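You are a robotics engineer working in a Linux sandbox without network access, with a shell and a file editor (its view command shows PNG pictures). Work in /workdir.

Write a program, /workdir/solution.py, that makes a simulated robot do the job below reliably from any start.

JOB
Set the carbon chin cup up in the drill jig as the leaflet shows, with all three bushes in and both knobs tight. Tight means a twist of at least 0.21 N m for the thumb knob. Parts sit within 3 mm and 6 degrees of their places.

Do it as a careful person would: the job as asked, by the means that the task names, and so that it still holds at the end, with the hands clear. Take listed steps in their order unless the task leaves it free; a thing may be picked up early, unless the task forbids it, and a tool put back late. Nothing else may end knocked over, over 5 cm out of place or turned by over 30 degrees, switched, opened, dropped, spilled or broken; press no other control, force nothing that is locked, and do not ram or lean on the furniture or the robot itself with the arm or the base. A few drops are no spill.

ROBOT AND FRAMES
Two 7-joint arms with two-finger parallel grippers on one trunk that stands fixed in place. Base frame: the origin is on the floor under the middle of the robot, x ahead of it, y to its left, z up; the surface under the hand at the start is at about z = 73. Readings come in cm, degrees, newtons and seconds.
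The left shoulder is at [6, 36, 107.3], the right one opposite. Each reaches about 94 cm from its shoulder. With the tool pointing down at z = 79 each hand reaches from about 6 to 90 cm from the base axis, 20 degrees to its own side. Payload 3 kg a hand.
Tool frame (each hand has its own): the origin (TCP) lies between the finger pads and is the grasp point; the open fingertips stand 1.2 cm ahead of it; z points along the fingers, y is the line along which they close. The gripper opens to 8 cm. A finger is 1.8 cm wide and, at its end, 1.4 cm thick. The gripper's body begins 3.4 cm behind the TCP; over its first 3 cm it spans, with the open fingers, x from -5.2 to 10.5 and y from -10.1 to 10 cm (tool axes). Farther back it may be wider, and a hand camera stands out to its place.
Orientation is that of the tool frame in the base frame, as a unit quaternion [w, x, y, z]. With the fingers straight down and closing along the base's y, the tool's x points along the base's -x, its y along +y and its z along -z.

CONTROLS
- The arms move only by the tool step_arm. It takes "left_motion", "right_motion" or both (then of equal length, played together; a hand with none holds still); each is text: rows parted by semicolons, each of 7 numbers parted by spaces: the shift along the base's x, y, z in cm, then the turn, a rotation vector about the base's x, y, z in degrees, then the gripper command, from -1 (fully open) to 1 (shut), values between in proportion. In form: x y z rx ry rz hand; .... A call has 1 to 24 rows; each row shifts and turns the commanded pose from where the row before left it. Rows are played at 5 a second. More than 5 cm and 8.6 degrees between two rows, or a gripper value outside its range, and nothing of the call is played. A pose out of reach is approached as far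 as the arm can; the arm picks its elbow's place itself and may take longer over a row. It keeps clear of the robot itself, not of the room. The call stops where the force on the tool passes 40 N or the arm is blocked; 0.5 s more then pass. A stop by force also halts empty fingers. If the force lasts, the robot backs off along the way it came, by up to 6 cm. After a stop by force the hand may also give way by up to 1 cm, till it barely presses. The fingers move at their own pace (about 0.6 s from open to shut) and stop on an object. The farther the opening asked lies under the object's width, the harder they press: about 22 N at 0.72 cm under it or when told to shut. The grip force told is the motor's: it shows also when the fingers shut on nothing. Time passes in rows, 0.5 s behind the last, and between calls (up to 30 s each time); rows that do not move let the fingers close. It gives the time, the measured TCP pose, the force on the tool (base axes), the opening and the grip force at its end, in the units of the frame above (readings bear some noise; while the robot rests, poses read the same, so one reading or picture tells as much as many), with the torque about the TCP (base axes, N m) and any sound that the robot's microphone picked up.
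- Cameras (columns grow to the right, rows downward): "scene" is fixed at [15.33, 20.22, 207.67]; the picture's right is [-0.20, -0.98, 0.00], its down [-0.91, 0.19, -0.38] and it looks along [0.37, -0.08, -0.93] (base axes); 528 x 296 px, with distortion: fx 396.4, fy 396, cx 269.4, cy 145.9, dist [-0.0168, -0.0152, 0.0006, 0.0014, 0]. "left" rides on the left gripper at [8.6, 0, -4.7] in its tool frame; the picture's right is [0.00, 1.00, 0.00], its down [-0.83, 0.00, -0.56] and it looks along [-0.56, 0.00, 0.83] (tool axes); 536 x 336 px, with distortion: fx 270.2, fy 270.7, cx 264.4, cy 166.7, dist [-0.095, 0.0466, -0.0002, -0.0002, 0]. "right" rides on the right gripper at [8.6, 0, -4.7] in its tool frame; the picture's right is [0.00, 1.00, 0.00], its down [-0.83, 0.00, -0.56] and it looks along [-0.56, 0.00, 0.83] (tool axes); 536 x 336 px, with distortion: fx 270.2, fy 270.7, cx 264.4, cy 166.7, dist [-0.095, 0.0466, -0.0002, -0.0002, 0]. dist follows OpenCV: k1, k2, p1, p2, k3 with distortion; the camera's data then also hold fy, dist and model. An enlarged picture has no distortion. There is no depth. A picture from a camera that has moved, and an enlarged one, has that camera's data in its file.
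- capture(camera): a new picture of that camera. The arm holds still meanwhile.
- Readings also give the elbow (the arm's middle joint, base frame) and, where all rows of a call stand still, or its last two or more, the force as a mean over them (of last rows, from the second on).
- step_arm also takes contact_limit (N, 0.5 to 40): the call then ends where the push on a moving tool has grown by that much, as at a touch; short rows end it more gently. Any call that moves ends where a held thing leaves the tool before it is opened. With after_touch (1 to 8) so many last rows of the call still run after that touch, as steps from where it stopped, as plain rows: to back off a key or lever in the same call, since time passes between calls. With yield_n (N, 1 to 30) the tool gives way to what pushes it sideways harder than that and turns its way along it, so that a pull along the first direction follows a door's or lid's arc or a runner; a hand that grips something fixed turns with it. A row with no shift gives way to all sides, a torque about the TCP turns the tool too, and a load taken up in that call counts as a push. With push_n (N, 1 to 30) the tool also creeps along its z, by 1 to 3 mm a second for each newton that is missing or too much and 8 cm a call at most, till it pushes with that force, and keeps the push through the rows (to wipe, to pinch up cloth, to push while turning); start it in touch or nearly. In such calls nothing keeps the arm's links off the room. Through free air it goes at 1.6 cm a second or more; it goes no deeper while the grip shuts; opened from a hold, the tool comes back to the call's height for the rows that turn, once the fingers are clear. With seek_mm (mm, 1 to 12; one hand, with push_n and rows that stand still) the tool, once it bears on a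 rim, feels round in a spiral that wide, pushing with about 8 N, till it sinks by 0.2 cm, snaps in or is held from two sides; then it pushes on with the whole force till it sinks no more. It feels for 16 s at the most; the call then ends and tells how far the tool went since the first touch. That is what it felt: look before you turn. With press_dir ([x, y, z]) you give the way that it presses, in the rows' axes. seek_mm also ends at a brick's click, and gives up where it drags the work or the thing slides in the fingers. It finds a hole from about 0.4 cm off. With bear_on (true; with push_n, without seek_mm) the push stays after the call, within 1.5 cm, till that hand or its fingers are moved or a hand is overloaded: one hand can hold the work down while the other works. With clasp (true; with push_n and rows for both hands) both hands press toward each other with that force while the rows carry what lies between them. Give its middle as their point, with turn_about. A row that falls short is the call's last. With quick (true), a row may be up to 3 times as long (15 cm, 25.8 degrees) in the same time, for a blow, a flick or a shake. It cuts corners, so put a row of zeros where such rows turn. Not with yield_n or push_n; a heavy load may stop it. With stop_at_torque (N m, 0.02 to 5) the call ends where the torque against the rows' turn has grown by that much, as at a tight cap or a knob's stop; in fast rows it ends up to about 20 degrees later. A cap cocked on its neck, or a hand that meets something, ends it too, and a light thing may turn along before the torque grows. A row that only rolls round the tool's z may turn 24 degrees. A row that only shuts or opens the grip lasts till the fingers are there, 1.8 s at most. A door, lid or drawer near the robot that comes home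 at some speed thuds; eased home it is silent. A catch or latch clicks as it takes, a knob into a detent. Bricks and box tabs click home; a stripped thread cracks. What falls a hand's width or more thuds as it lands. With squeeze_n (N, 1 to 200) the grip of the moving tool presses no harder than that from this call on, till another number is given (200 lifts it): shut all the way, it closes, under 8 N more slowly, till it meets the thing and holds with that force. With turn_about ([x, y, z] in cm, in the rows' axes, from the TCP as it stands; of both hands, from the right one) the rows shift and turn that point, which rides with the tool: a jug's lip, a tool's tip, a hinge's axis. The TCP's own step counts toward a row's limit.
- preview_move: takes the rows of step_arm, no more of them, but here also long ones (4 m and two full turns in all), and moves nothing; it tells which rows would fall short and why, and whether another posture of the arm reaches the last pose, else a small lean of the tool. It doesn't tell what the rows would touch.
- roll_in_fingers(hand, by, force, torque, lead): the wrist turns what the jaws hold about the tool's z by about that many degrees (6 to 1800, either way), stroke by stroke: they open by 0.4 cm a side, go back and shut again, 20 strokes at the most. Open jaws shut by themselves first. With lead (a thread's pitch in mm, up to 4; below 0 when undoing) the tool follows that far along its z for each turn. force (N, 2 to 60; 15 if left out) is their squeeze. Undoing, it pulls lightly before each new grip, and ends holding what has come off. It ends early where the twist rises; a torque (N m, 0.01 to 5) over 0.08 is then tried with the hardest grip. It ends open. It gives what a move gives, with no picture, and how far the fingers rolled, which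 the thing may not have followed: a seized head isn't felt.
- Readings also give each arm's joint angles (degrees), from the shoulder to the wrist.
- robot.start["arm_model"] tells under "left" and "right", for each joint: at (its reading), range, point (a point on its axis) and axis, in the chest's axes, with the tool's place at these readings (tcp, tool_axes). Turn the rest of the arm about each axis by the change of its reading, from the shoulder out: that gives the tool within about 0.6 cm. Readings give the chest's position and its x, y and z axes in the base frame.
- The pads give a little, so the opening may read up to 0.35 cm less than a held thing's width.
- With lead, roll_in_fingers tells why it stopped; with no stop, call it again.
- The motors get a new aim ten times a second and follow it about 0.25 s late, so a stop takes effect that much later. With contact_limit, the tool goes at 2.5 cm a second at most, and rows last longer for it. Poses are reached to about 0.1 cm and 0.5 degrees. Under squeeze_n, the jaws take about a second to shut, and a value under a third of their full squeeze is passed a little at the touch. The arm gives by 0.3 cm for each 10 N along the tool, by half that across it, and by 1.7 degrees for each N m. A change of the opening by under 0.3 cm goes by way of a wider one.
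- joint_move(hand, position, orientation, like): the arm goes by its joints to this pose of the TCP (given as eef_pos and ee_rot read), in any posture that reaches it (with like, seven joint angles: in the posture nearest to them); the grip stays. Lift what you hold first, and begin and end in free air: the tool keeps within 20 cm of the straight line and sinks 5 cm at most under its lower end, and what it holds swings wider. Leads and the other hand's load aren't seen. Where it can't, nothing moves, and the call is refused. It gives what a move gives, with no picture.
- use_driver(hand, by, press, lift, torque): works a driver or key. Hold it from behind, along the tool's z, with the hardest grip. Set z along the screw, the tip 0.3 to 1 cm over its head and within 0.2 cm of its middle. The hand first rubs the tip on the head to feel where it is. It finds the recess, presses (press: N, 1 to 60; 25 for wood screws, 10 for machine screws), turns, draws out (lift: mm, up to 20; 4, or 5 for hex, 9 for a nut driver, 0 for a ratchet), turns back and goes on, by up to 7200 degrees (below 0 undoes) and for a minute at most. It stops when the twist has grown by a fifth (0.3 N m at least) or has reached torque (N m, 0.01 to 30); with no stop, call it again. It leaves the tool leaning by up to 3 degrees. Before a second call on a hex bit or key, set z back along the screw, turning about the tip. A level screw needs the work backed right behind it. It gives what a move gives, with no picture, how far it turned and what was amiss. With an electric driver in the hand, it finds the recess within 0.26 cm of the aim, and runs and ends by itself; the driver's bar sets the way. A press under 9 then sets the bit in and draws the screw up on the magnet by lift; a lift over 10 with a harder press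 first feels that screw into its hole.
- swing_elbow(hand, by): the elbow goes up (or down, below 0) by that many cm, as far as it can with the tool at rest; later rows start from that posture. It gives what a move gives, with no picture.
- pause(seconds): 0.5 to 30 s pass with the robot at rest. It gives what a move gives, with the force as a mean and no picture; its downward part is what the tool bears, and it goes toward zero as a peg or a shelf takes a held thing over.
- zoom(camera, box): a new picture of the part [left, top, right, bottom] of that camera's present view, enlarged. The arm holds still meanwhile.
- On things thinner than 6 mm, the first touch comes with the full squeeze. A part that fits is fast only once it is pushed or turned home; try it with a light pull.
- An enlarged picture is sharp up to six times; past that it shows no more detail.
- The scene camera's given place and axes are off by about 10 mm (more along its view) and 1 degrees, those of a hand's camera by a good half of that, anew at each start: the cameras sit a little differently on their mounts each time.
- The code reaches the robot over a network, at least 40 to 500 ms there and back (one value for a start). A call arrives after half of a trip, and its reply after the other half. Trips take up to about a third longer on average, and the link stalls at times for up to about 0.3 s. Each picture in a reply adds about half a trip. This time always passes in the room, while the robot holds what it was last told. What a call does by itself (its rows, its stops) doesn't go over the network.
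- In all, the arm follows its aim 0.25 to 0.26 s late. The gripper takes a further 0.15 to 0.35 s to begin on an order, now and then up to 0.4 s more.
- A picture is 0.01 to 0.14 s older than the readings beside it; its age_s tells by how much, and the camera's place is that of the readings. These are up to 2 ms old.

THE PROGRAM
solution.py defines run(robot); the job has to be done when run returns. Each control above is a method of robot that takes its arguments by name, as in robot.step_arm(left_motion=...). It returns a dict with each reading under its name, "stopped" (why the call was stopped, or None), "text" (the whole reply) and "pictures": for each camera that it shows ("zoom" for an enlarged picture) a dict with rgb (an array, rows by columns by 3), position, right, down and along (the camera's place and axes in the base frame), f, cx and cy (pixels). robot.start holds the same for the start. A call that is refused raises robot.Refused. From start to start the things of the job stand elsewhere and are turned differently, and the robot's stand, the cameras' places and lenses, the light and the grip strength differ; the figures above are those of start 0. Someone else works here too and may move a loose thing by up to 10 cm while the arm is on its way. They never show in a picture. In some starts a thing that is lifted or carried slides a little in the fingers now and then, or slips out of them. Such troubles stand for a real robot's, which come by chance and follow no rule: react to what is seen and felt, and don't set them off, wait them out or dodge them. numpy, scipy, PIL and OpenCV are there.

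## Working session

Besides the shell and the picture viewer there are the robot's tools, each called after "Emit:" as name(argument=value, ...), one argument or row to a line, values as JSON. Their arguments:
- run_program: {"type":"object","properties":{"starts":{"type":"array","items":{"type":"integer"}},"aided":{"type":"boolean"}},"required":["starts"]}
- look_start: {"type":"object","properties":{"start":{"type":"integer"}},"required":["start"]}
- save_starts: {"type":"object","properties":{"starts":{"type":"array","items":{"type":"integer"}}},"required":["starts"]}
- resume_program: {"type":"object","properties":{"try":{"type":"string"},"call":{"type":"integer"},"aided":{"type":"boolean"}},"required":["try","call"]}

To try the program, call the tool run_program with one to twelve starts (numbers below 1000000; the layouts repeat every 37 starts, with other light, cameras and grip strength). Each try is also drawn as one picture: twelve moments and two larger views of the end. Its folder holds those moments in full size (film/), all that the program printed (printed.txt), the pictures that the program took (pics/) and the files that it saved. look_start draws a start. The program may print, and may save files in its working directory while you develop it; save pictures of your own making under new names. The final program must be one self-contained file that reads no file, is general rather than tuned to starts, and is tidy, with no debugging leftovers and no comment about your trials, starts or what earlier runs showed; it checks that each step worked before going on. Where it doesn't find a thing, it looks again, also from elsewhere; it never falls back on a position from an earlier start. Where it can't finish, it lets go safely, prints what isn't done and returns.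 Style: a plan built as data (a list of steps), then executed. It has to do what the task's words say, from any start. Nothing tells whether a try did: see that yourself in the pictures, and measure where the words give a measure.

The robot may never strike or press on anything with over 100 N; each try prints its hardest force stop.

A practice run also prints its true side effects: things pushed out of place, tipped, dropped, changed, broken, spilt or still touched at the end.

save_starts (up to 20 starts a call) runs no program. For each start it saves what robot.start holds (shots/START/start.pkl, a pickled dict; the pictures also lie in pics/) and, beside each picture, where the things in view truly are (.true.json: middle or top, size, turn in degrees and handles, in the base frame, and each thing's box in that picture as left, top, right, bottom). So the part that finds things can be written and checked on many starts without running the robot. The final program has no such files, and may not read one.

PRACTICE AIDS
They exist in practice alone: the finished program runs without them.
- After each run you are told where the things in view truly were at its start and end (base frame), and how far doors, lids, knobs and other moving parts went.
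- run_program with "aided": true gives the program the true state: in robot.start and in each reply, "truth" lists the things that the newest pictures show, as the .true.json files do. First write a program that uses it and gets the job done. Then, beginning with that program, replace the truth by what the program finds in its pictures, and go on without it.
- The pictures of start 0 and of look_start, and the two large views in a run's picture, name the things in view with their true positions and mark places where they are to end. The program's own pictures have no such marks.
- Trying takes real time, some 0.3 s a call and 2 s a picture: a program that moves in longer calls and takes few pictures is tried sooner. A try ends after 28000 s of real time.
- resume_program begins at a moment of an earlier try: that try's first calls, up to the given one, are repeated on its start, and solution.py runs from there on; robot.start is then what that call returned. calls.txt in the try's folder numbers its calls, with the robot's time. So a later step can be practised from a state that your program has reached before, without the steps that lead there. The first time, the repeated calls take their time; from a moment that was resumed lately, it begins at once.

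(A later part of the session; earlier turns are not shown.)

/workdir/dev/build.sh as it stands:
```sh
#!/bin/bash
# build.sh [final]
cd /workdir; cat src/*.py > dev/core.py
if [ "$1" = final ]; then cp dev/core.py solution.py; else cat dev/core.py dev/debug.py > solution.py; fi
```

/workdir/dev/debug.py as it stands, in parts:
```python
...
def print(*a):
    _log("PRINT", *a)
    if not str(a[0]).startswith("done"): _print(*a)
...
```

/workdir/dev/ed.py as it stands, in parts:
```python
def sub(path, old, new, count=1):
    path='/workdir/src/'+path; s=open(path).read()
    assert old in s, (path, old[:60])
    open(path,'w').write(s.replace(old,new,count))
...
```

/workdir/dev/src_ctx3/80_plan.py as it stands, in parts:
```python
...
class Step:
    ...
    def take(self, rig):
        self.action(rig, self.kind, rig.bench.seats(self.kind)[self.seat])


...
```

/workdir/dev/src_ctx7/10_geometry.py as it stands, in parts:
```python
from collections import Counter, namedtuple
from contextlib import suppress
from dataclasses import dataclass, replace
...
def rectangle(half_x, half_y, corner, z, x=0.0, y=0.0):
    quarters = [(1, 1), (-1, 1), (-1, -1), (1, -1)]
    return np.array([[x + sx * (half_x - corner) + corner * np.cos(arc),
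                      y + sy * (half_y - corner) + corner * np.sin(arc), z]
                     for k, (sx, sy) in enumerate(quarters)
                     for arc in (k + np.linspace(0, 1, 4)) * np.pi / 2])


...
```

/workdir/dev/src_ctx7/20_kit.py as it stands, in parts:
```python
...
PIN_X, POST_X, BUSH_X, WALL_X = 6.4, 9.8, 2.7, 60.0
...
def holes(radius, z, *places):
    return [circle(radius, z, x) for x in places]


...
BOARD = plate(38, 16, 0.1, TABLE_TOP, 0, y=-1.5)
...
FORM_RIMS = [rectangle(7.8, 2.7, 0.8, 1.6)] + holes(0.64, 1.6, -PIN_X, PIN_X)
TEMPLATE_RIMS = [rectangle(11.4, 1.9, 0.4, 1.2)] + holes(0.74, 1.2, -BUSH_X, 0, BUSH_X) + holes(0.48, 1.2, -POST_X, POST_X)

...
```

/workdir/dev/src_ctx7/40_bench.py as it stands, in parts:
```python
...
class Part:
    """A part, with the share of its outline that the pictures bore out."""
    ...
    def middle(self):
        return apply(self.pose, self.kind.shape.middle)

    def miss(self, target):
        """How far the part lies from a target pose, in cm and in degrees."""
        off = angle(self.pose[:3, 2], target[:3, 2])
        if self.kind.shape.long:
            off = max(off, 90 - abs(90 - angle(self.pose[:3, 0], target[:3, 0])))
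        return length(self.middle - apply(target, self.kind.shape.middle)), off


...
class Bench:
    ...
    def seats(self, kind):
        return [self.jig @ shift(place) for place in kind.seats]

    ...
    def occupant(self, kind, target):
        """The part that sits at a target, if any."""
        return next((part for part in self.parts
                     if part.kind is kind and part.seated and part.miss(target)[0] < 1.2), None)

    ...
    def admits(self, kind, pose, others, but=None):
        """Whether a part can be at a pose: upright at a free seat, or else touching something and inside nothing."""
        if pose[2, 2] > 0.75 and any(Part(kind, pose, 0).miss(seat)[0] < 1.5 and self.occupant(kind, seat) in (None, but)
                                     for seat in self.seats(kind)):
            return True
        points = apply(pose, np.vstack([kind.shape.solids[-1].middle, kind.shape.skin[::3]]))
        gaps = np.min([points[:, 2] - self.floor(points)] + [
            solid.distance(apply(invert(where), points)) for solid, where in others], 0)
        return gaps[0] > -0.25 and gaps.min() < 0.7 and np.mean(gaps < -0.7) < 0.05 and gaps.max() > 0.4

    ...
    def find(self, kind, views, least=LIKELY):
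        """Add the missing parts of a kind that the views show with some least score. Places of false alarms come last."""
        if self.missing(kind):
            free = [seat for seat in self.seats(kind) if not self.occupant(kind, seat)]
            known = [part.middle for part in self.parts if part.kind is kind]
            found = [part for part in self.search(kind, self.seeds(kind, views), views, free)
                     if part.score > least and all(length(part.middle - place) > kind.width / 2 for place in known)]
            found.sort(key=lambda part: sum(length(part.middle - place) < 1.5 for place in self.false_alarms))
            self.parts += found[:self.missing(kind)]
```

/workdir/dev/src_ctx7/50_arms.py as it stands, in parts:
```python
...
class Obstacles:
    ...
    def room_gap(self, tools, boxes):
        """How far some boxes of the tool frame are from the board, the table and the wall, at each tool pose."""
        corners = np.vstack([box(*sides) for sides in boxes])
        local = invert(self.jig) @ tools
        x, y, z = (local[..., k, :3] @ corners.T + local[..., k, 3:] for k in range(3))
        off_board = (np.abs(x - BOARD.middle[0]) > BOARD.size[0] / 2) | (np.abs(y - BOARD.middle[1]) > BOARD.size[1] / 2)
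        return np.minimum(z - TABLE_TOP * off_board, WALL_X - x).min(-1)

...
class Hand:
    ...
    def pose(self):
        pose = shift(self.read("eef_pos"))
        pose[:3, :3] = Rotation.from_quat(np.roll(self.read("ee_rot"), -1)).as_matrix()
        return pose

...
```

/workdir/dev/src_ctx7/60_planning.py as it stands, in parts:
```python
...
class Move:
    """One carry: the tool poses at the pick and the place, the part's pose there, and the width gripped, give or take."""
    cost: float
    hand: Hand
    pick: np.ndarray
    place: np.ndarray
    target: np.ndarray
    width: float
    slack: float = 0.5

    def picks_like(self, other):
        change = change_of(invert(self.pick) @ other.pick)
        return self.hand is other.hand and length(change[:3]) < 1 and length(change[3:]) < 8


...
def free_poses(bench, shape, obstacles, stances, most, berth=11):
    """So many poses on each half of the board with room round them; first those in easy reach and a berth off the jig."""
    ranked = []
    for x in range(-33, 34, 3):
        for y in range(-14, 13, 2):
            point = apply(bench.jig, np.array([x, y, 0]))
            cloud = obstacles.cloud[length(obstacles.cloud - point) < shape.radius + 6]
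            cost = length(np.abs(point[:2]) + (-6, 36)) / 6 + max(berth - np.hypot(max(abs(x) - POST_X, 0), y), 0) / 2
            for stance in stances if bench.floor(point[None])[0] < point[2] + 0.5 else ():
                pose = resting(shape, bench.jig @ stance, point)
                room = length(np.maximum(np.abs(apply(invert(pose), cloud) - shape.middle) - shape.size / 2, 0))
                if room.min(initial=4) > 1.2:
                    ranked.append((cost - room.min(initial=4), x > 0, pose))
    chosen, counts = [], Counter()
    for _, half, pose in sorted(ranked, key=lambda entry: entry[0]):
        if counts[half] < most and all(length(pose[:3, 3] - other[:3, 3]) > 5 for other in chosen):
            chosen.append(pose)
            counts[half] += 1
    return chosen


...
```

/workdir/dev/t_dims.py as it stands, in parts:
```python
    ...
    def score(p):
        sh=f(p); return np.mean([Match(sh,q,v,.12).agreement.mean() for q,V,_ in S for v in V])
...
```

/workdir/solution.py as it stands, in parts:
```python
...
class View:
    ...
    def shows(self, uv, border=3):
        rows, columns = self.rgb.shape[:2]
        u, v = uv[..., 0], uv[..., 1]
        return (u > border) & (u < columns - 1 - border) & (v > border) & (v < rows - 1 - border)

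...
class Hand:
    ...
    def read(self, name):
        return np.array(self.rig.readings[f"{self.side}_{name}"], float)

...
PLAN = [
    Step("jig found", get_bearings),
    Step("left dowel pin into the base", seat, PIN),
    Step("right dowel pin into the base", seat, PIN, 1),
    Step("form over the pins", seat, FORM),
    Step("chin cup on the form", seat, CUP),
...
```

```bash
cd /workdir; dev/build.sh final; awk 'length>120{print FILENAME":"FNR": "length}' src/*.py; cat > dev/unused.py <<'E'
import ast,re,collections
s=open('solution.py').read(); t=ast.parse(s)
names=collections.Counter(re.findall(r'[A-Za-z_][A-Za-z_0-9]*',s))
for n in ast.walk(t):
    if isinstance(n,(ast.FunctionDef,ast.ClassDef)) and names[n.name]<2: print('def',n.name)
    if isinstance(n,ast.Name) and isinstance(n.ctx,ast.Store) and names[n.id]<2: print('name',n.id,n.lineno)
    if isinstance(n,ast.Attribute) and isinstance(n.ctx,ast.Store) and names[n.attr]<2: print('attr',n.attr,n.lineno)
    if isinstance(n,(ast.Import,ast.ImportFrom)):
        for a in n.names:
            if names[(a.asname or a.name).split('.')[-1]]<2: print('import',a.name)
for f in ast.walk(t):
    if isinstance(f,ast.FunctionDef):
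        loads={n.id for n in ast.walk(f) if isinstance(n,ast.Name) and isinstance(n.ctx,ast.Load)}
        stores={n.id for n in ast.walk(f) if isinstance(n,ast.Name) and isinstance(n.ctx,ast.Store)}
        args={a.arg for a in f.args.args}
        for x in (stores|args)-loads-{'_','self'}: print('local',f.name,x)
E
dev/py dev/unused.py; grep -n "#" solution.py | grep -v -- "-----" ; cat dev/debug.py | head -120
```

```text
src/20_kit.py:66: 123
src/40_bench.py:219: 121
src/40_bench.py:241: 122
src/50_arms.py:61: 121
src/60_planning.py:14: 122
src/60_planning.py:121: 122
14:# Geometry. Lengths are in cm, angles in degrees, poses are 4 x 4 matrices.
196:# Cues: what gives a part away in a picture laid flat on a level grid
285:# The kit. The jig's frame lies under the middle of its base, on the kit board,
286:# with x along the base to the robot's left and y toward the robot.
391:# The gripper, in its tool frame
421:# Fitting shapes to the edges in pictures
640:# What stands on the bench, and how it is found in pictures
890:# The arms: reach, clearance and motion
893:# How much higher than its ends a way runs, how far it bows toward the robot, and along what share of it a load climbs.
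897:# Points in the forearm, along the wrist's hinge and back toward the elbow.
900:# The wrist's span from the shoulder, its three angles, and where the forearm's points are.
1196:# Planning grips, and set-downs where one grip will not do
1201:# Costs and turns: a long part gripped askew rocks into line between the pads, a round one set down askew rights itself.
1414:# Looking
1568:# Handling
1767:# The knobs. The pitch is in mm, twists are in N m.
1818:# The job


# ===== development wrapper (not part of the final program) =====
import time as _time, traceback as _tb, pickle as _pickle, os as _os
np.set_printoptions(precision=2, suppress=True, linewidth=200)
_LOG = open("log.txt", "w", buffering=1)
_S = {"rig": None, "depth": 0, "calls": 0, "truth": [], "pic": 0}
_NAMES = {'dowel pin': PIN, 'green form': FORM, 'carbon chin cup': CUP, 'drill template': TEMPLATE, 'red drill bush': RED_BUSH,
          'yellow drill bush': YELLOW_BUSH, 'thumb knob': KNOB}
def _log(*a):
    t = _S["rig"].readings.get("t", 0) if _S["rig"] else 0
    _LOG.write(f"[{t:7.1f} #{_S['calls']:4d}] " + "  " * _S["depth"] + " ".join(str(x) for x in a) + "\n")
_print = print
def print(*a):
    _log("PRINT", *a)
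    if not str(a[0]).startswith("done"): _print(*a)
def _d(x):
    if isinstance(x, Part):
        s = f"<{x.kind.name} mid={x.middle} tilt={angle(x.pose[:3,2],Z):.0f} yaw={bearing(x.pose[:3,0]):.0f} sc={x.score:.2f}"
        T = [t for t in _S["truth"] if _NAMES.get(t.get("name")) is x.kind]
        if T:
            t = min(T, key=lambda t: length(np.array(t["centre"]) - x.middle))
            s += f" err={x.middle-np.array(t['centre'])} ttilt={t.get('tilt')} tyaw={t.get('yaw')}"
        return s + ">"
    if isinstance(x, Move): return f"<move {x.hand.side} cost={x.cost:.2f} pick={_d(x.pick)} place={_d(x.place)}>"
    if isinstance(x, np.ndarray) and x.shape == (4, 4):
        if x[2, 2] < -0.3:
            l, y = lean_and_yaw(x); return f"T({x[:3,3]} yaw={y:.0f} lean={l[:2].round()})"
        return f"P({x[:3,3]} yaw={bearing(x[:3,0]):.1f} tilt={angle(x[:3,2],Z):.0f})"
    if isinstance(x, (list, tuple)): return "[" + ", ".join(_d(y) for y in x) + "]"
    if isinstance(x, Hand): return x.side
    if isinstance(x, (Kind, Step)): return x.name
    if isinstance(x, (Rig, Bench, View, Shape)): return type(x).__name__[0]
    if isinstance(x, float): return f"{x:.2f}"
    if isinstance(x, dict): return '{}'
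    return str(x)
def _trace(owner, name, enter=True):
    f = owner[name] if isinstance(owner, dict) else getattr(owner, name)
    def g(*a, **k):
        if enter: _log(f"> {name}", *[_d(x) for x in a if not isinstance(x, (Rig, Bench))], *[f"{n}={_d(v)}" for n, v in k.items()])
        _S["depth"] += 1; c = _time.process_time()
        try: r = f(*a, **k)
        except Setback as e:
            _S["depth"] -= 1; _log(f"! {name}: {e}"); raise
        _S["depth"] -= 1
        if r is not None or not enter: _log(f"< {name}", _d(r), f"cpu={_time.process_time()-c:.1f}")
        return r
    if isinstance(owner, dict): owner[name] = g
    else: setattr(owner, name, g)
_call = Rig.call
def _logged_call(self, control, **k):
    _S["rig"] = self
    r = _call(self, control, **k); _S["calls"] += 1
    if control == "preview_move": return r
    if r.get("truth"): 
        names = {t["name"] for t in r["truth"]}
        _S["truth"] = list(r["truth"]) + [t for t in _S["truth"] if t["name"] not in names]
    side = k.get("hand") or k.get("camera") or ("left" if "left_motion" in k else "right")
    h = self.hands[side == "right"]
    args = {n: (v.count(";") + 1 if n.endswith("motion") else v) for n, v in k.items() if n not in ("position", "orientation", "like")}
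    if control == "zoom": _log("  .", control, args)
    else: _log("  .", control, args, _d(h.pose), f"w={h.opening:.2f} g={h.read('grasp_force'):.0f} F={h.read('contact_force')} M={h.read('moment')} q={h.read('joint angles').round().astype(int)}", "STOP " + str(r["stopped"]).replace("the force on the tool changed by as much as was asked","touch").split(";")[0].replace("stopped in ","") if r.get("stopped") else "")
    if control not in ("zoom", "step_arm") or "seek_mm" in k or "Sound" in r["text"] or "sound" in r["text"]:
        _log("    text:", " | ".join(l for l in r["text"].split("\n") if not l.startswith(("left_", "right_", "chest", "t:", "truth")))[:600])
    return r
Rig.call = _logged_call
_reaches = Hand.reaches
def _logged_reaches(self, *g):
    r = _reaches(self, *g)
    if not r: _log("  . NO REACH", self.side, _d(g))
    return r
Hand.reaches = _logged_reaches
def _save(tag, views, parts):
    ims = []
    for v in views:
        im = v.rgb.copy()
        for p in parts:
            _, uv, _n = outline(p.kind.shape, p.pose, v, max(0.15, p.kind.shape.radius / 30))
            for a, b in uv: cv2.circle(im, (int(a * 16), int(b * 16)), 14, (255, 0, 255), -1, cv2.LINE_AA, 4)
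        ims.append(cv2.resize(im, (536, 336)))
    if ims:
        _S["pic"] += 1
        _os.makedirs("dbg", exist_ok=True)
        cv2.imwrite(f"dbg/{_S['pic']:03d}_{tag}.jpg", np.hstack(ims)[..., ::-1]); _log("    pic", _S["pic"], tag)
def _dump(tag, obj):
    _os.makedirs("dump", exist_ok=True)
    _pickle.dump(obj, open(f"dump/{_S['calls']:04d}_{tag}.pkl", "wb"))
_photo = Hand.photo
_S["views"] = []
def _logged_photo(self, *a, **k):
    v = _photo(self, *a, **k); _S["views"] = _S["views"][-3:] + [v]
    rig = self.rig
    _dump("photo", dict(rgb=cv2.imencode(".png", v.rgb)[1], camera=v.camera, f=v.f, centre=v.centre, given=v.given, mounts={c: m.copy() for c, m in rig.mounts.items()},
        hands=[(h.pose, h.opening, (h.load.kind.name, h.load.pose) if h.load else None) for h in rig.hands], truth=_S["truth"],
        jig=rig.bench.jig if rig.bench else None, leaflet=[p for _, p in rig.bench.leaflet] if rig.bench else [],
        parts=[(p.kind.name, p.pose, p.score, p.seated) for p in rig.bench.parts] if rig.bench else []))
    return v
Hand.photo = _logged_photo
def _after(name, hook):
    f = globals()[name]
    def g(*a, **k):
        r = f(*a, **k); hook(r, *a, **k); return r
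    globals()[name] = g
_after("inspect", lambda r, *a, **k: _save("inspect", _S["views"][-2:], [r]))
_after("measure_load", lambda r, rig, hand, lookers, *a, **k: _save("load", _S["views"][-len(lookers):], [r]))
_after("put_down", lambda r, *a, **k: _save("put", _S["views"][-2:], [r]) if r else None)
_after("survey", lambda r, rig, *a, **k: [_log("   found", _d(p)) for p in rig.bench.parts])
_after("look_around", lambda r, rig, *a, **k: [_log("   found", _d(p)) for p in rig.bench.parts if not p.seated])
_after("get_bearings", lambda r, rig: _log("   jig", _d(rig.bench.jig), "leaflet", _d([p for _, p in rig.bench.leaflet]), {c: change_of(m) for c, m in rig.mounts.items()},
       [(t["name"], t["centre"], t.get("yaw")) for t in _S["truth"] if t["name"] in ("drill jig base", "drill jig leaflet")]))
for _n in "check_jig lower_load locate_base get_bearings survey look_around inspect station_watcher measure_load pick_up let_go put_down recover set_aside loose_part seat tighten calibrate review confirm run_down straddle".split():
    if _n in globals(): _trace(globals(), _n)
_trace(Bench, "search", False)
_trace(Hand, "travel")
_trace(Bench, "follow")
_sits = sits
def sits(part, target):
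    r = _sits(part, target); _log("  sits", r, _d(part), "miss=%.2f %.1f" % part.miss(target)); return r
for _k, _s in enumerate(PLAN):
    object.__setattr__(_s, "action", globals()[_s.action.__name__])
```

```bash
cd /workdir; dev/py - <<'E'
import sys; sys.path.insert(0,'dev')
from ed import *
sub('src/10_geometry.py','from collections import Counter, namedtuple\n','''"""Set the carbon chin cup up in the drill jig, as the leaflet shows.

PLAN, at the end, lists the steps. The hands' cameras are first measured against
the jig's base. Each part is then found by fitting its outline to the pictures,
measured again in the fingers, lowered by touch and checked in its seat. After
a setback the hands are freed and the step is taken anew.
"""
from collections import Counter, namedtuple
''')
sub('src/20_kit.py','''TEMPLATE_RIMS = [rectangle(11.4, 1.9, 0.4, 1.2)] + holes(0.74, 1.2, -BUSH_X, 0, BUSH_X) + holes(0.48, 1.2, -POST_X, POST_X)''',
'''TEMPLATE_RIMS = ([rectangle(11.4, 1.9, 0.4, 1.2)] + holes(0.74, 1.2, -BUSH_X, 0, BUSH_X)
                 + holes(0.48, 1.2, -POST_X, POST_X))''')
sub('src/40_bench.py','''        if pose[2, 2] > 0.75 and any(Part(kind, pose, 0).miss(seat)[0] < 1.5 and self.occupant(kind, seat) in (None, but)
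                                     for seat in self.seats(kind)):
            return True''','''        free = [seat for seat in self.seats(kind) if self.occupant(kind, seat) in (None, but)]
        if pose[2, 2] > 0.75 and any(Part(kind, pose, 0).miss(seat)[0] < 1.5 for seat in free):
            return True''')
sub('src/40_bench.py','"""Add the missing parts of a kind that the views show with some least score. Places of false alarms come last."""',
'"""Add the missing parts of a kind that the views show with a least score; false alarms come last."""')
sub('src/50_arms.py','''        off_board = (np.abs(x - BOARD.middle[0]) > BOARD.size[0] / 2) | (np.abs(y - BOARD.middle[1]) > BOARD.size[1] / 2)
''','''        middle, half = BOARD.middle, BOARD.size / 2
        off_board = (np.abs(x - middle[0]) > half[0]) | (np.abs(y - middle[1]) > half[1])
''')
sub('src/60_planning.py','"""One carry: the tool poses at the pick and the place, the part\'s pose there, and the width gripped, give or take."""',
'"""One carry: the tool at the pick and the place, the part\'s pose there, and the width gripped, give or take."""')
sub('src/60_planning.py','"""So many poses on each half of the board with room round them; first those in easy reach and a berth off the jig."""',
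'"""So many roomy poses on each half of the board; first those in easy reach and a berth off the jig."""')
E
dev/build.sh final; awk 'length>120{print FILENAME":"FNR": "length}' src/*.py; dev/py -c "import solution; print(len(solution.PLAN))"; tail -5 solution.py; md5sum solution.py
```

```text
src/20_kit.py:66: 123
src/40_bench.py:219: 121
src/40_bench.py:241: 122
src/50_arms.py:61: 121
src/60_planning.py:14: 122
src/60_planning.py:121: 122
16
    for hand in rig.hands if rig.bench else ():
        with suppress(Setback):
            hand.park()
    if left:
        print("not done: " + "; ".join(step.name for step in left))
cdf0cf222c0790b4fe142f48b31d5757  solution.py
Traceback (most recent call last):
  File "<stdin>", line 3, in <module>
  File "/workdir/dev/ed.py", line 3, in sub
    path='/workdir/src/'+path; s=open(path).read()
                                 ~~~~^^^^^^
FileNotFoundError: [Errno 2] No such file or directory: '/workdir/src/src/10_geometry.py'
```

```bash
cd /workdir; dev/py - <<'E'
import sys; sys.path.insert(0,'dev')
from ed import *
sub('10_geometry.py','from collections import Counter, namedtuple\n','''"""Set the carbon chin cup up in the drill jig, as the leaflet shows.

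PLAN, at the end, lists the steps. The hands' cameras are first measured against
the jig's base. Each part is then found by fitting its outline to the pictures,
measured again in the fingers, lowered by touch and checked in its seat. After
a setback the hands are freed and the step is taken anew.
"""
from collections import Counter, namedtuple
''')
sub('20_kit.py','''TEMPLATE_RIMS = [rectangle(11.4, 1.9, 0.4, 1.2)] + holes(0.74, 1.2, -BUSH_X, 0, BUSH_X) + holes(0.48, 1.2, -POST_X, POST_X)''',
'''TEMPLATE_RIMS = ([rectangle(11.4, 1.9, 0.4, 1.2)] + holes(0.74, 1.2, -BUSH_X, 0, BUSH_X)
                 + holes(0.48, 1.2, -POST_X, POST_X))''')
sub('40_bench.py','''        if pose[2, 2] > 0.75 and any(Part(kind, pose, 0).miss(seat)[0] < 1.5 and self.occupant(kind, seat) in (None, but)
                                     for seat in self.seats(kind)):
            return True''','''        free = [seat for seat in self.seats(kind) if self.occupant(kind, seat) in (None, but)]
        if pose[2, 2] > 0.75 and any(Part(kind, pose, 0).miss(seat)[0] < 1.5 for seat in free):
            return True''')
sub('40_bench.py','"""Add the missing parts of a kind that the views show with some least score. Places of false alarms come last."""',
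'"""Add the missing parts of a kind that the views show with a least score; false alarms come last."""')
sub('50_arms.py','''        off_board = (np.abs(x - BOARD.middle[0]) > BOARD.size[0] / 2) | (np.abs(y - BOARD.middle[1]) > BOARD.size[1] / 2)
''','''        middle, half = BOARD.middle, BOARD.size / 2
        off_board = (np.abs(x - middle[0]) > half[0]) | (np.abs(y - middle[1]) > half[1])
''')
sub('60_planning.py','"""One carry: the tool poses at the pick and the place, the part\'s pose there, and the width gripped, give or take."""',
'"""One carry: the tool at the pick and the place, the part\'s pose there, and the width gripped, give or take."""')
sub('60_planning.py','"""So many poses on each half of the board with room round them; first those in easy reach and a berth off the jig."""',
'"""So many roomy poses on each half of the board; first those in easy reach and a berth off the jig."""')
E
dev/build.sh final; awk 'length>120{print FILENAME":"FNR": "length}' src/*.py; dev/py -c "import solution; print(len(solution.PLAN))"; head -12 solution.py; md5sum solution.py
```

```text
16
"""Set the carbon chin cup up in the drill jig, as the leaflet shows.

PLAN, at the end, lists the steps. The hands' cameras are first measured against
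the jig's base. Each part is then found by fitting its outline to the pictures,
measured again in the fingers, lowered by touch and checked in its seat. After
a setback the hands are freed and the step is taken anew.
"""
from collections import Counter, namedtuple
from contextlib import suppress
from dataclasses import dataclass, replace
from functools import cache, cached_property
from itertools import islice
b492282c9e469073ce71ed11d46e4b73  solution.py
```

Emit:
run_program(
  starts=[27,28,29,30,31],
  aided=false,
)

```text
start 27: the program ran to its end; ended at 1372 s after 514 calls; force stops 0; side effects: none; picture: runs/024_start27/film.png
truly, at the start (base frame, cm): dowel pin middle [64.7, 38.1, 75.8], turned -146.0 degrees; dowel pin middle [57.8, 6.4, 75.8], turned -7.0 degrees; green form middle [59.0, 36.4, 76.1], turned 86.0 degrees; carbon chin cup middle [53.1, 13.9, 75.2], turned 58.0 degrees; drill template middle [78.9, -25.2, 74.6], turned 170.0 degrees; red drill bush middle [60.7, -2.4, 75.2], turned -138.0 degrees; yellow drill bush middle [65.8, -27.7, 74.9], turned -108.0 degrees; red drill bush middle [63.8, -34.7, 75.2], turned 90.0 degrees; thumb knob middle [52.0, -2.8, 74.1], turned -52.0 degrees; thumb knob middle [57.1, -16.0, 75.1], turned -125.0 degrees; drill jig base middle [69.3, 2.0, 78.7], turned -90.0 degrees; drill jig kit board middle [70.8, 2.0, 74.2], turned -90.0 degrees
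truly, at the end (base frame, cm): dowel pin middle [69.2, -4.4, 76.5], turned -86.0 degrees; dowel pin middle [69.3, 8.4, 76.5], turned -22.0 degrees; green form middle [69.2, 2.0, 78.2], turned 90.0 degrees; carbon chin cup middle [69.2, 1.9, 79.2], turned 90.0 degrees; drill template middle [69.2, 2.0, 81.6], turned -90.0 degrees; red drill bush middle [69.2, 4.7, 82.2], turned 146.0 degrees; yellow drill bush middle [69.2, 2.0, 82.2], turned -162.0 degrees; red drill bush middle [69.2, -0.7, 82.2], turned 115.0 degrees; thumb knob middle [69.3, 11.8, 83.3], turned -137.0 degrees; thumb knob middle [69.2, -7.8, 83.3], turned -100.0 degrees
done: jig found
done: left dowel pin into the base
done: right dowel pin into the base
done: form over the pins
done: chin cup on the form
done: template on the posts
done: left red bush into the template
done: yellow bush into the template
done: right red bush into the template
done: left knob on its stud
done: left knob run down
the knob took a twist of 0.33 N m
done: left knob tight
done: right knob on its stud
done: right knob run down
the knob took a twist of 0.34 N m
done: right knob tight
done: whole jig checked

start 28: the program ran to its end; ended at 1218 s after 486 calls; force stops 0; side effects: none; picture: runs/024_start28/film.png
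truly, at the start (base frame, cm): dowel pin middle [82.6, 14.7, 75.8], turned -70.0 degrees; dowel pin middle [85.7, 25.8, 75.8], turned 18.0 degrees; green form middle [74.7, 42.0, 76.1], turned -91.0 degrees; carbon chin cup middle [63.6, 46.6, 75.1], turned -164.0 degrees; drill template middle [71.9, -18.0, 74.6], turned -89.0 degrees; red drill bush middle [64.5, -28.4, 75.2], turned 60.0 degrees; yellow drill bush middle [55.4, -6.6, 75.2], turned -53.0 degrees; red drill bush middle [67.1, -15.0, 75.2], turned -173.0 degrees; thumb knob middle [53.5, 6.6, 74.2], turned -172.0 degrees; thumb knob middle [57.0, -29.1, 75.1], turned -25.0 degrees; drill jig base middle [69.3, 7.0, 78.7], turned -90.0 degrees; drill jig kit board middle [70.8, 7.0, 74.2], turned -90.0 degrees
truly, at the end (base frame, cm): dowel pin middle [69.3, 13.4, 76.5], turned 34.0 degrees; dowel pin middle [69.2, 0.6, 76.5], turned -13.0 degrees; green form middle [69.2, 7.0, 78.2], turned -90.0 degrees; carbon chin cup middle [69.2, 7.0, 79.2], turned 90.0 degrees; drill template middle [69.2, 7.0, 81.6], turned -90.0 degrees; red drill bush middle [69.2, 4.3, 82.2], turned 15.0 degrees; yellow drill bush middle [69.2, 7.0, 82.2], turned -38.0 degrees; red drill bush middle [69.2, 9.7, 82.2], turned 128.0 degrees; thumb knob middle [69.3, 16.8, 83.3], turned 153.0 degrees; thumb knob middle [69.2, -2.8, 83.3], turned 10.0 degrees
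done: jig found
done: left dowel pin into the base
done: right dowel pin into the base
done: form over the pins
done: chin cup on the form
done: template on the posts
done: left red bush into the template
done: yellow bush into the template
done: right red bush into the template
done: left knob on its stud
done: left knob run down
the knob took a twist of 0.39 N m
done: left knob tight
done: right knob on its stud
done: right knob run down
the knob took a twist of 0.35 N m
done: right knob tight
done: whole jig checked

start 29: the program ran to its end; ended at 1395 s after 535 calls; force stops 0; side effects: none; picture: runs/024_start29/film.png
truly, at the start (base frame, cm): dowel pin middle [69.8, 14.8, 75.8], turned -110.0 degrees; dowel pin middle [44.3, -2.3, 75.8], turned -56.0 degrees; green form middle [61.3, 38.4, 76.1], turned 112.0 degrees; carbon chin cup middle [48.3, 35.4, 75.5], turned 161.0 degrees; drill template middle [63.3, -23.6, 74.6], turned 81.0 degrees; red drill bush middle [67.0, 7.0, 75.2], turned -38.0 degrees; yellow drill bush middle [45.6, -10.4, 75.2], turned 171.0 degrees; red drill bush middle [40.4, -24.7, 75.2], turned 162.0 degrees; thumb knob middle [73.2, -23.5, 74.2], turned -81.0 degrees; thumb knob middle [51.4, -16.0, 75.1], turned 163.0 degrees; drill jig base middle [54.3, 2.0, 78.7], turned -90.0 degrees; drill jig kit board middle [55.8, 2.0, 74.2], turned -90.0 degrees; drill jig leaflet middle [88.4, 5.5, 86.3], turned -90.0 degrees
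truly, at the end (base frame, cm): dowel pin middle [54.2, -4.4, 76.5], turned 159.0 degrees; dowel pin middle [54.3, 8.4, 76.5], turned -56.0 degrees; green form middle [54.2, 2.0, 78.2], turned 90.0 degrees; carbon chin cup middle [54.2, 2.1, 79.2], turned 90.0 degrees; drill template middle [54.2, 2.0, 81.6], turned 90.0 degrees; red drill bush middle [54.2, 4.7, 82.2], turned -68.0 degrees; yellow drill bush middle [54.2, 1.9, 82.2], turned -154.0 degrees; red drill bush middle [54.2, -0.8, 82.2], turned -154.0 degrees; thumb knob middle [54.2, -7.8, 83.3], turned -99.0 degrees; thumb knob middle [54.2, 11.8, 83.3], turned -136.0 degrees
done: jig found
done: left dowel pin into the base
done: right dowel pin into the base
done: form over the pins
done: chin cup on the form
done: template on the posts
done: left red bush into the template
done: yellow bush into the template
done: right red bush into the template
left knob on its stud: the thumb knob left the fingers
done: left knob on its stud
done: left knob run down
the knob took a twist of 0.36 N m
done: left knob tight
done: right knob on its stud
done: right knob run down
the knob took a twist of 0.36 N m
done: right knob tight
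done: whole jig checked

start 30: the program ran to its end; ended at 1455 s after 616 calls; force stops 0; side effects: none; picture: runs/024_start30/film.png
truly, at the start (base frame, cm): dowel pin middle [45.4, -0.9, 75.8], turned 127.0 degrees; dowel pin middle [50.5, -3.5, 75.8], turned 166.0 degrees; green form middle [68.9, 29.7, 76.1], turned -85.0 degrees; carbon chin cup middle [57.8, 24.1, 75.5], turned 17.0 degrees; drill template middle [80.7, -26.3, 74.3], turned -172.0 degrees; red drill bush middle [45.6, 10.6, 75.2], turned -124.0 degrees; yellow drill bush middle [56.5, -33.9, 75.2], turned 28.0 degrees; red drill bush middle [47.0, -4.7, 75.2], turned 48.0 degrees; thumb knob middle [42.3, -24.8, 74.1], turned -126.0 degrees; thumb knob middle [42.0, -14.7, 74.1], turned -23.0 degrees; drill jig base middle [59.3, -3.0, 78.7], turned -90.0 degrees; drill jig kit board middle [60.8, -3.0, 74.2], turned -90.0 degrees; drill jig leaflet middle [90.5, -0.2, 86.3], turned -91.0 degrees
truly, at the end (base frame, cm): dowel pin middle [59.1, -9.4, 76.5], turned 118.0 degrees; dowel pin middle [59.1, 3.4, 76.5], turned -134.0 degrees; green form middle [59.1, -3.0, 78.2], turned -90.0 degrees; carbon chin cup middle [59.1, -3.1, 79.2], turned -89.0 degrees; drill template middle [59.0, -3.0, 81.6], turned -90.0 degrees; red drill bush middle [59.0, -5.7, 82.2], turned -125.0 degrees; yellow drill bush middle [59.1, -3.0, 82.2], turned 74.0 degrees; red drill bush middle [59.0, -0.3, 82.2], turned 18.0 degrees; thumb knob middle [59.1, -12.8, 83.3], turned -59.0 degrees; thumb knob middle [59.1, 6.8, 83.3], turned 44.0 degrees
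done: jig found
done: left dowel pin into the base
done: right dowel pin into the base
done: form over the pins
chin cup on the form: the chin cup has moved
chin cup on the form: the chin cup is not where it was seen
done: chin cup on the form
done: template on the posts
done: left red bush into the template
done: yellow bush into the template
done: right red bush into the template
left knob on its stud: the thumb knob left the fingers
done: left knob on its stud
done: left knob run down
the knob took a twist of 0.31 N m
done: left knob tight
done: right knob on its stud
done: right knob run down
the knob took a twist of 0.34 N m
done: right knob tight
done: whole jig checked

start 31: the program ran to its end; ended at 1203 s after 487 calls; force stops 0; side effects: none; picture: runs/024_start31/film.png
truly, at the start (base frame, cm): dowel pin middle [50.7, 38.2, 75.8], turned -59.0 degrees; dowel pin middle [75.8, 6.2, 75.8], turned -52.0 degrees; green form middle [74.5, 40.7, 76.1], turned -118.0 degrees; carbon chin cup middle [52.6, 17.9, 75.5], turned 134.0 degrees; drill template middle [75.5, -12.9, 74.6], turned -166.0 degrees; red drill bush middle [74.6, -1.5, 75.2], turned 110.0 degrees; yellow drill bush middle [48.5, 7.8, 74.2], turned -80.0 degrees; red drill bush middle [48.6, -7.7, 74.2], turned 89.0 degrees; thumb knob middle [70.0, 0.1, 75.1], turned -14.0 degrees; thumb knob middle [56.3, -22.2, 74.2], turned 43.0 degrees; drill jig base middle [64.3, 17.0, 78.7], turned -90.0 degrees; drill jig kit board middle [65.8, 17.0, 74.2], turned -90.0 degrees
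truly, at the end (base frame, cm): dowel pin middle [64.3, 23.4, 76.5], turned -119.0 degrees; dowel pin middle [64.3, 10.6, 76.5], turned -158.0 degrees; green form middle [64.3, 17.0, 78.2], turned -90.0 degrees; carbon chin cup middle [64.3, 17.0, 79.2], turned 91.0 degrees; drill template middle [64.3, 17.0, 81.6], turned -90.0 degrees; red drill bush middle [64.3, 19.7, 82.2], turned 35.0 degrees; yellow drill bush middle [64.3, 17.0, 82.2], turned -66.0 degrees; red drill bush middle [64.3, 14.3, 82.2], turned 119.0 degrees; thumb knob middle [64.3, 26.8, 83.3], turned 10.0 degrees; thumb knob middle [64.3, 7.2, 83.3], turned 118.0 degrees
done: jig found
done: left dowel pin into the base
done: right dowel pin into the base
done: form over the pins
done: chin cup on the form
done: template on the posts
done: left red bush into the template
done: yellow bush into the template
done: right red bush into the template
done: left knob on its stud
done: left knob run down
the knob took a twist of 0.34 N m
done: left knob tight
done: right knob on its stud
done: right knob run down
the knob took a twist of 0.35 N m
done: right knob tight
done: whole jig checked
```

View /workdir/runs/024_start30/film.png

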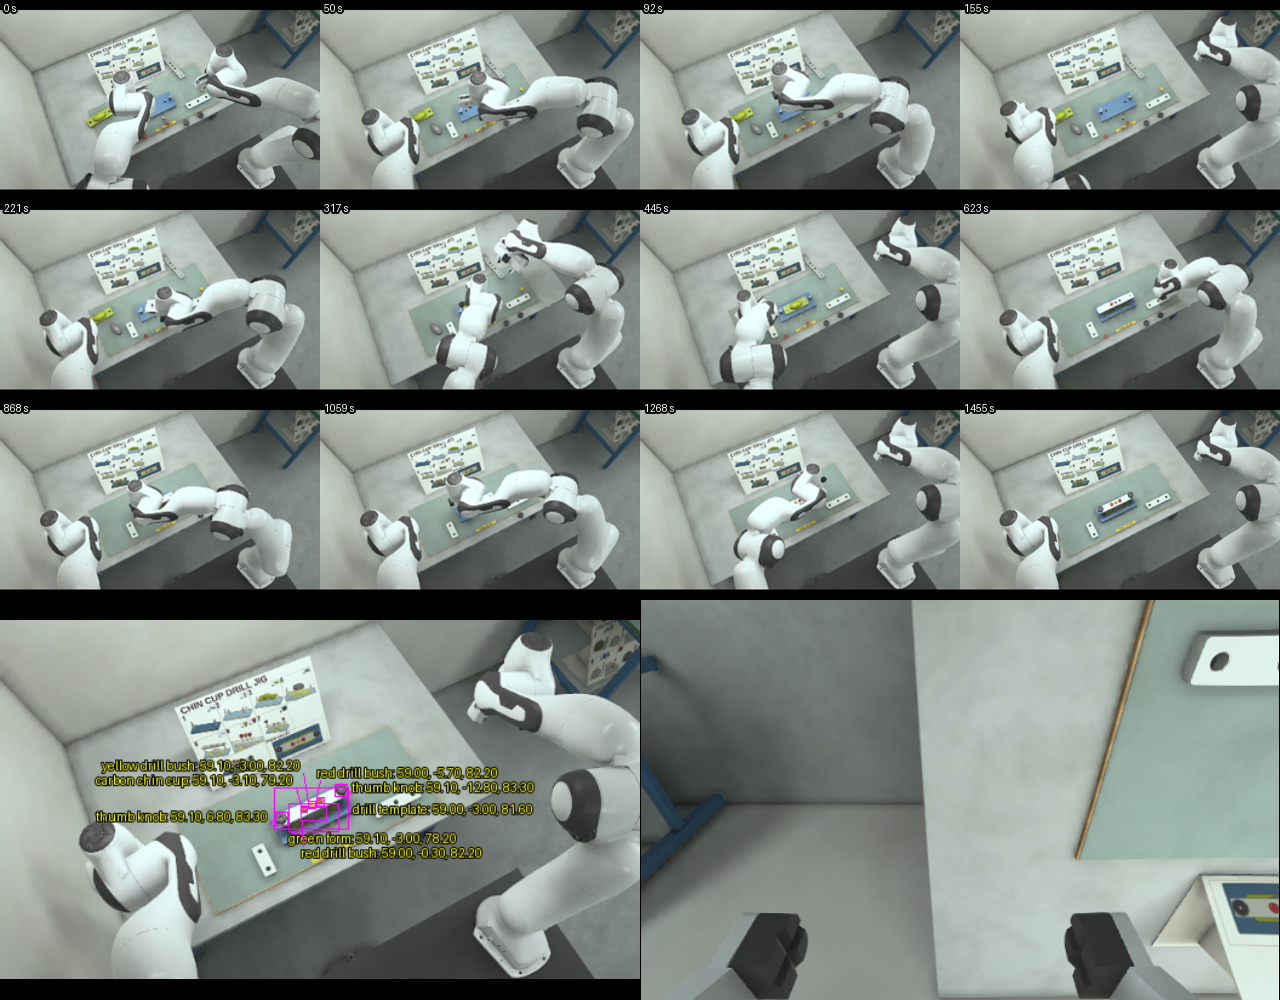

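```bash
cd /workdir; ls runs/024_start30 runs/024_start30/film; head -5 runs/024_start30/calls.txt | cut -c1-300
```

```text
runs/024_start30:
calls.txt
film
film.png
pics
printed.txt
solution.py

runs/024_start30/film:
00_0s.png
01_50s.png
02_92s.png
03_155s.png
04_221s.png
05_317s.png
06_445s.png
07_623s.png
08_868s.png
09_1059s.png
10_1268s.png
11_1455s.png
1 3.2 s step_arm
2 3.4 s zoom
3 9.7 s step_arm
4 9.8 s preview_move
5 13.8 s step_arm
```

```bash
cd /workdir; grep -l "follow" runs/*/log.txt; grep -h "follow" runs/*/log.txt | head; ls runs | tr '\n' ' '; sed -n 1,2000p runs/024_start30/calls.txt | awk '{print $2}' | tail -1; ls runs/024_start30/pics | head; ls runs/024_start30/pics | wc -l
```

```text
002_start0 003_start0 004_start0 004_start1 004_start2 005_start0 006_start0 007_start0 008_start11 008_start13 008_start14 008_start15 008_start17 008_start18 008_start2 008_start3 008_start4 008_start7 008_start8 008_start9 009_start1 010_start1 011_start1 012_start1 012_start7 013_start1 014_start1 014_start6 015_start10 015_start6 016_start11 016_start15 016_start17 016_start18 016_start2 016_start6 017_start15 017_start2 018_start0 018_start11 018_start13 018_start17 018_start3 018_start6 019_start11 019_start13 019_start3 019_start4 020_start1 020_start13 020_start5 020_start7 020_start8 020_start9 021_start46 021_start9 022_start10 022_start12 022_start14 022_start16 022_start18 022_start19 022_start46 023_start20 023_start21 023_start22 023_start23 023_start24 023_start25 023_start26 024_start27 024_start28 024_start29 024_start30 024_start31 1455.3
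000_left.json
000_left.png
000_right.json
000_right.png
000_scene.json
000_scene.png
002_zoom.json
002_zoom.png
007_zoom.json
007_zoom.png
302
```

View /workdir/runs/021_start9/film.png

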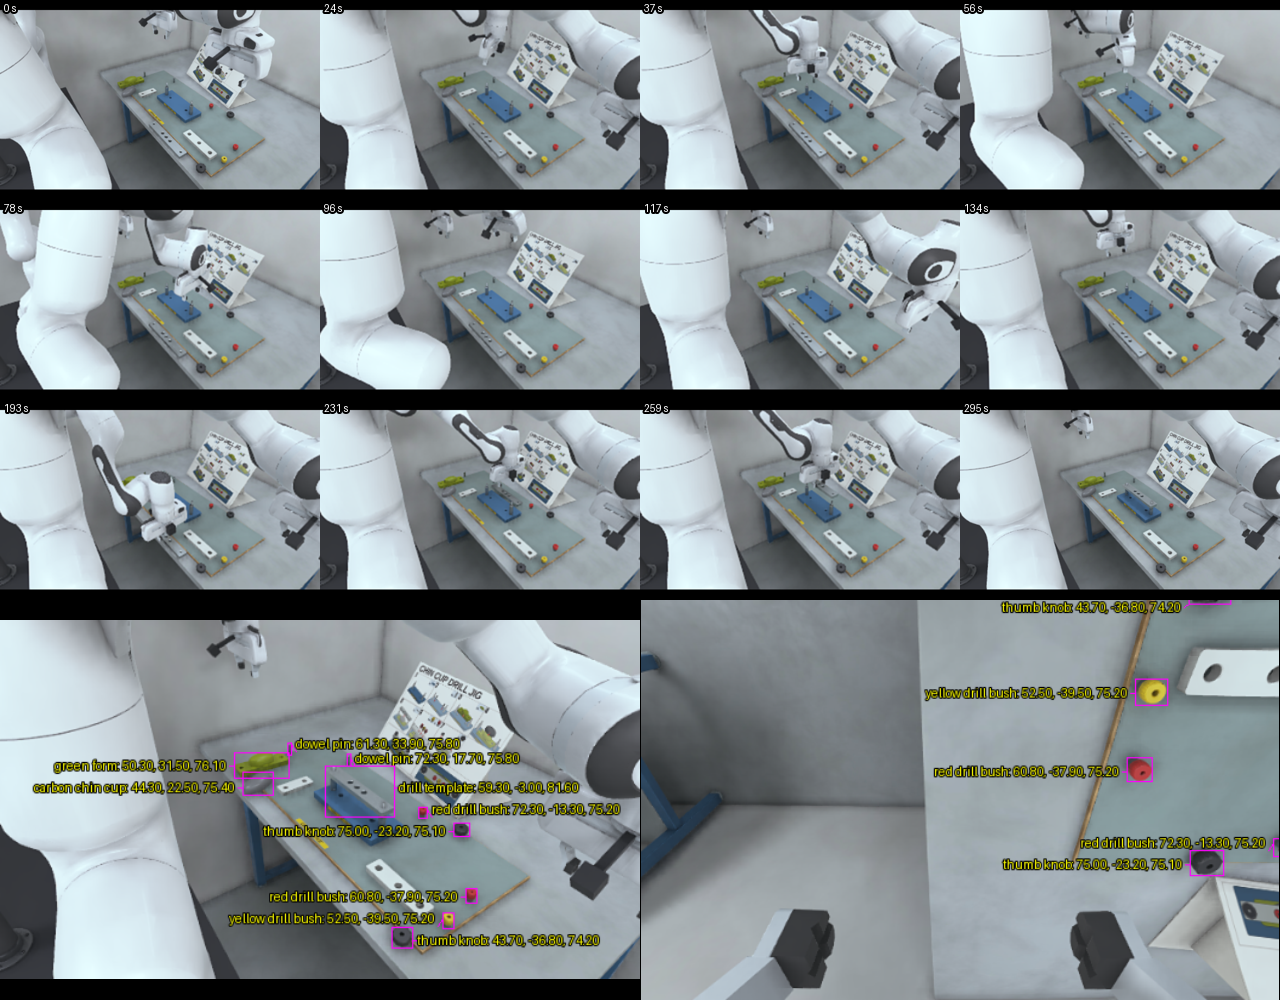

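```bash
cd /workdir; for r in 020_start9 021_start9 021_start46; do echo $r; cat runs/$r/printed.txt | head -20; done
```

```text
020_start9
template on the posts: there is no way to grip the drill template
template on the posts: there is no way to grip the drill template
template on the posts: there is no way to grip the drill template
template on the posts: there is no way to grip the drill template
template on the posts: there is no way to grip the drill template
template on the posts: there is no way to grip the drill template
template on the posts: there is no way to grip the drill template
template on the posts: there is no way to grip the drill template
template on the posts: there is no way to grip the drill template
template on the posts: there is no way to grip the drill template
not done: template on the posts; left red bush into the template; yellow bush into the template; right red bush into the template; left knob on its stud; left knob run down; left knob tight; right knob on its stud; right knob run down; right knob tight; whole jig checked
t=563 calls=275 cpu=160
021_start9
t=295 calls=145 cpu=113
021_start46
template on the posts: the drill template left the fingers
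template on the posts: the drill template left the fingers
template on the posts: the fingers missed the drill template
template on the posts: the drill template is not where it was seen
template on the posts: the drill template is not where it was seen
template on the posts: the drill template is not where it was seen
template on the posts: the drill template left the fingers
template on the posts: the drill template is not where it was seen
template on the posts: the drill template is not where it was seen
template on the posts: the drill template is not where it was seen
not done: template on the posts
t=592 calls=279 cpu=232
```

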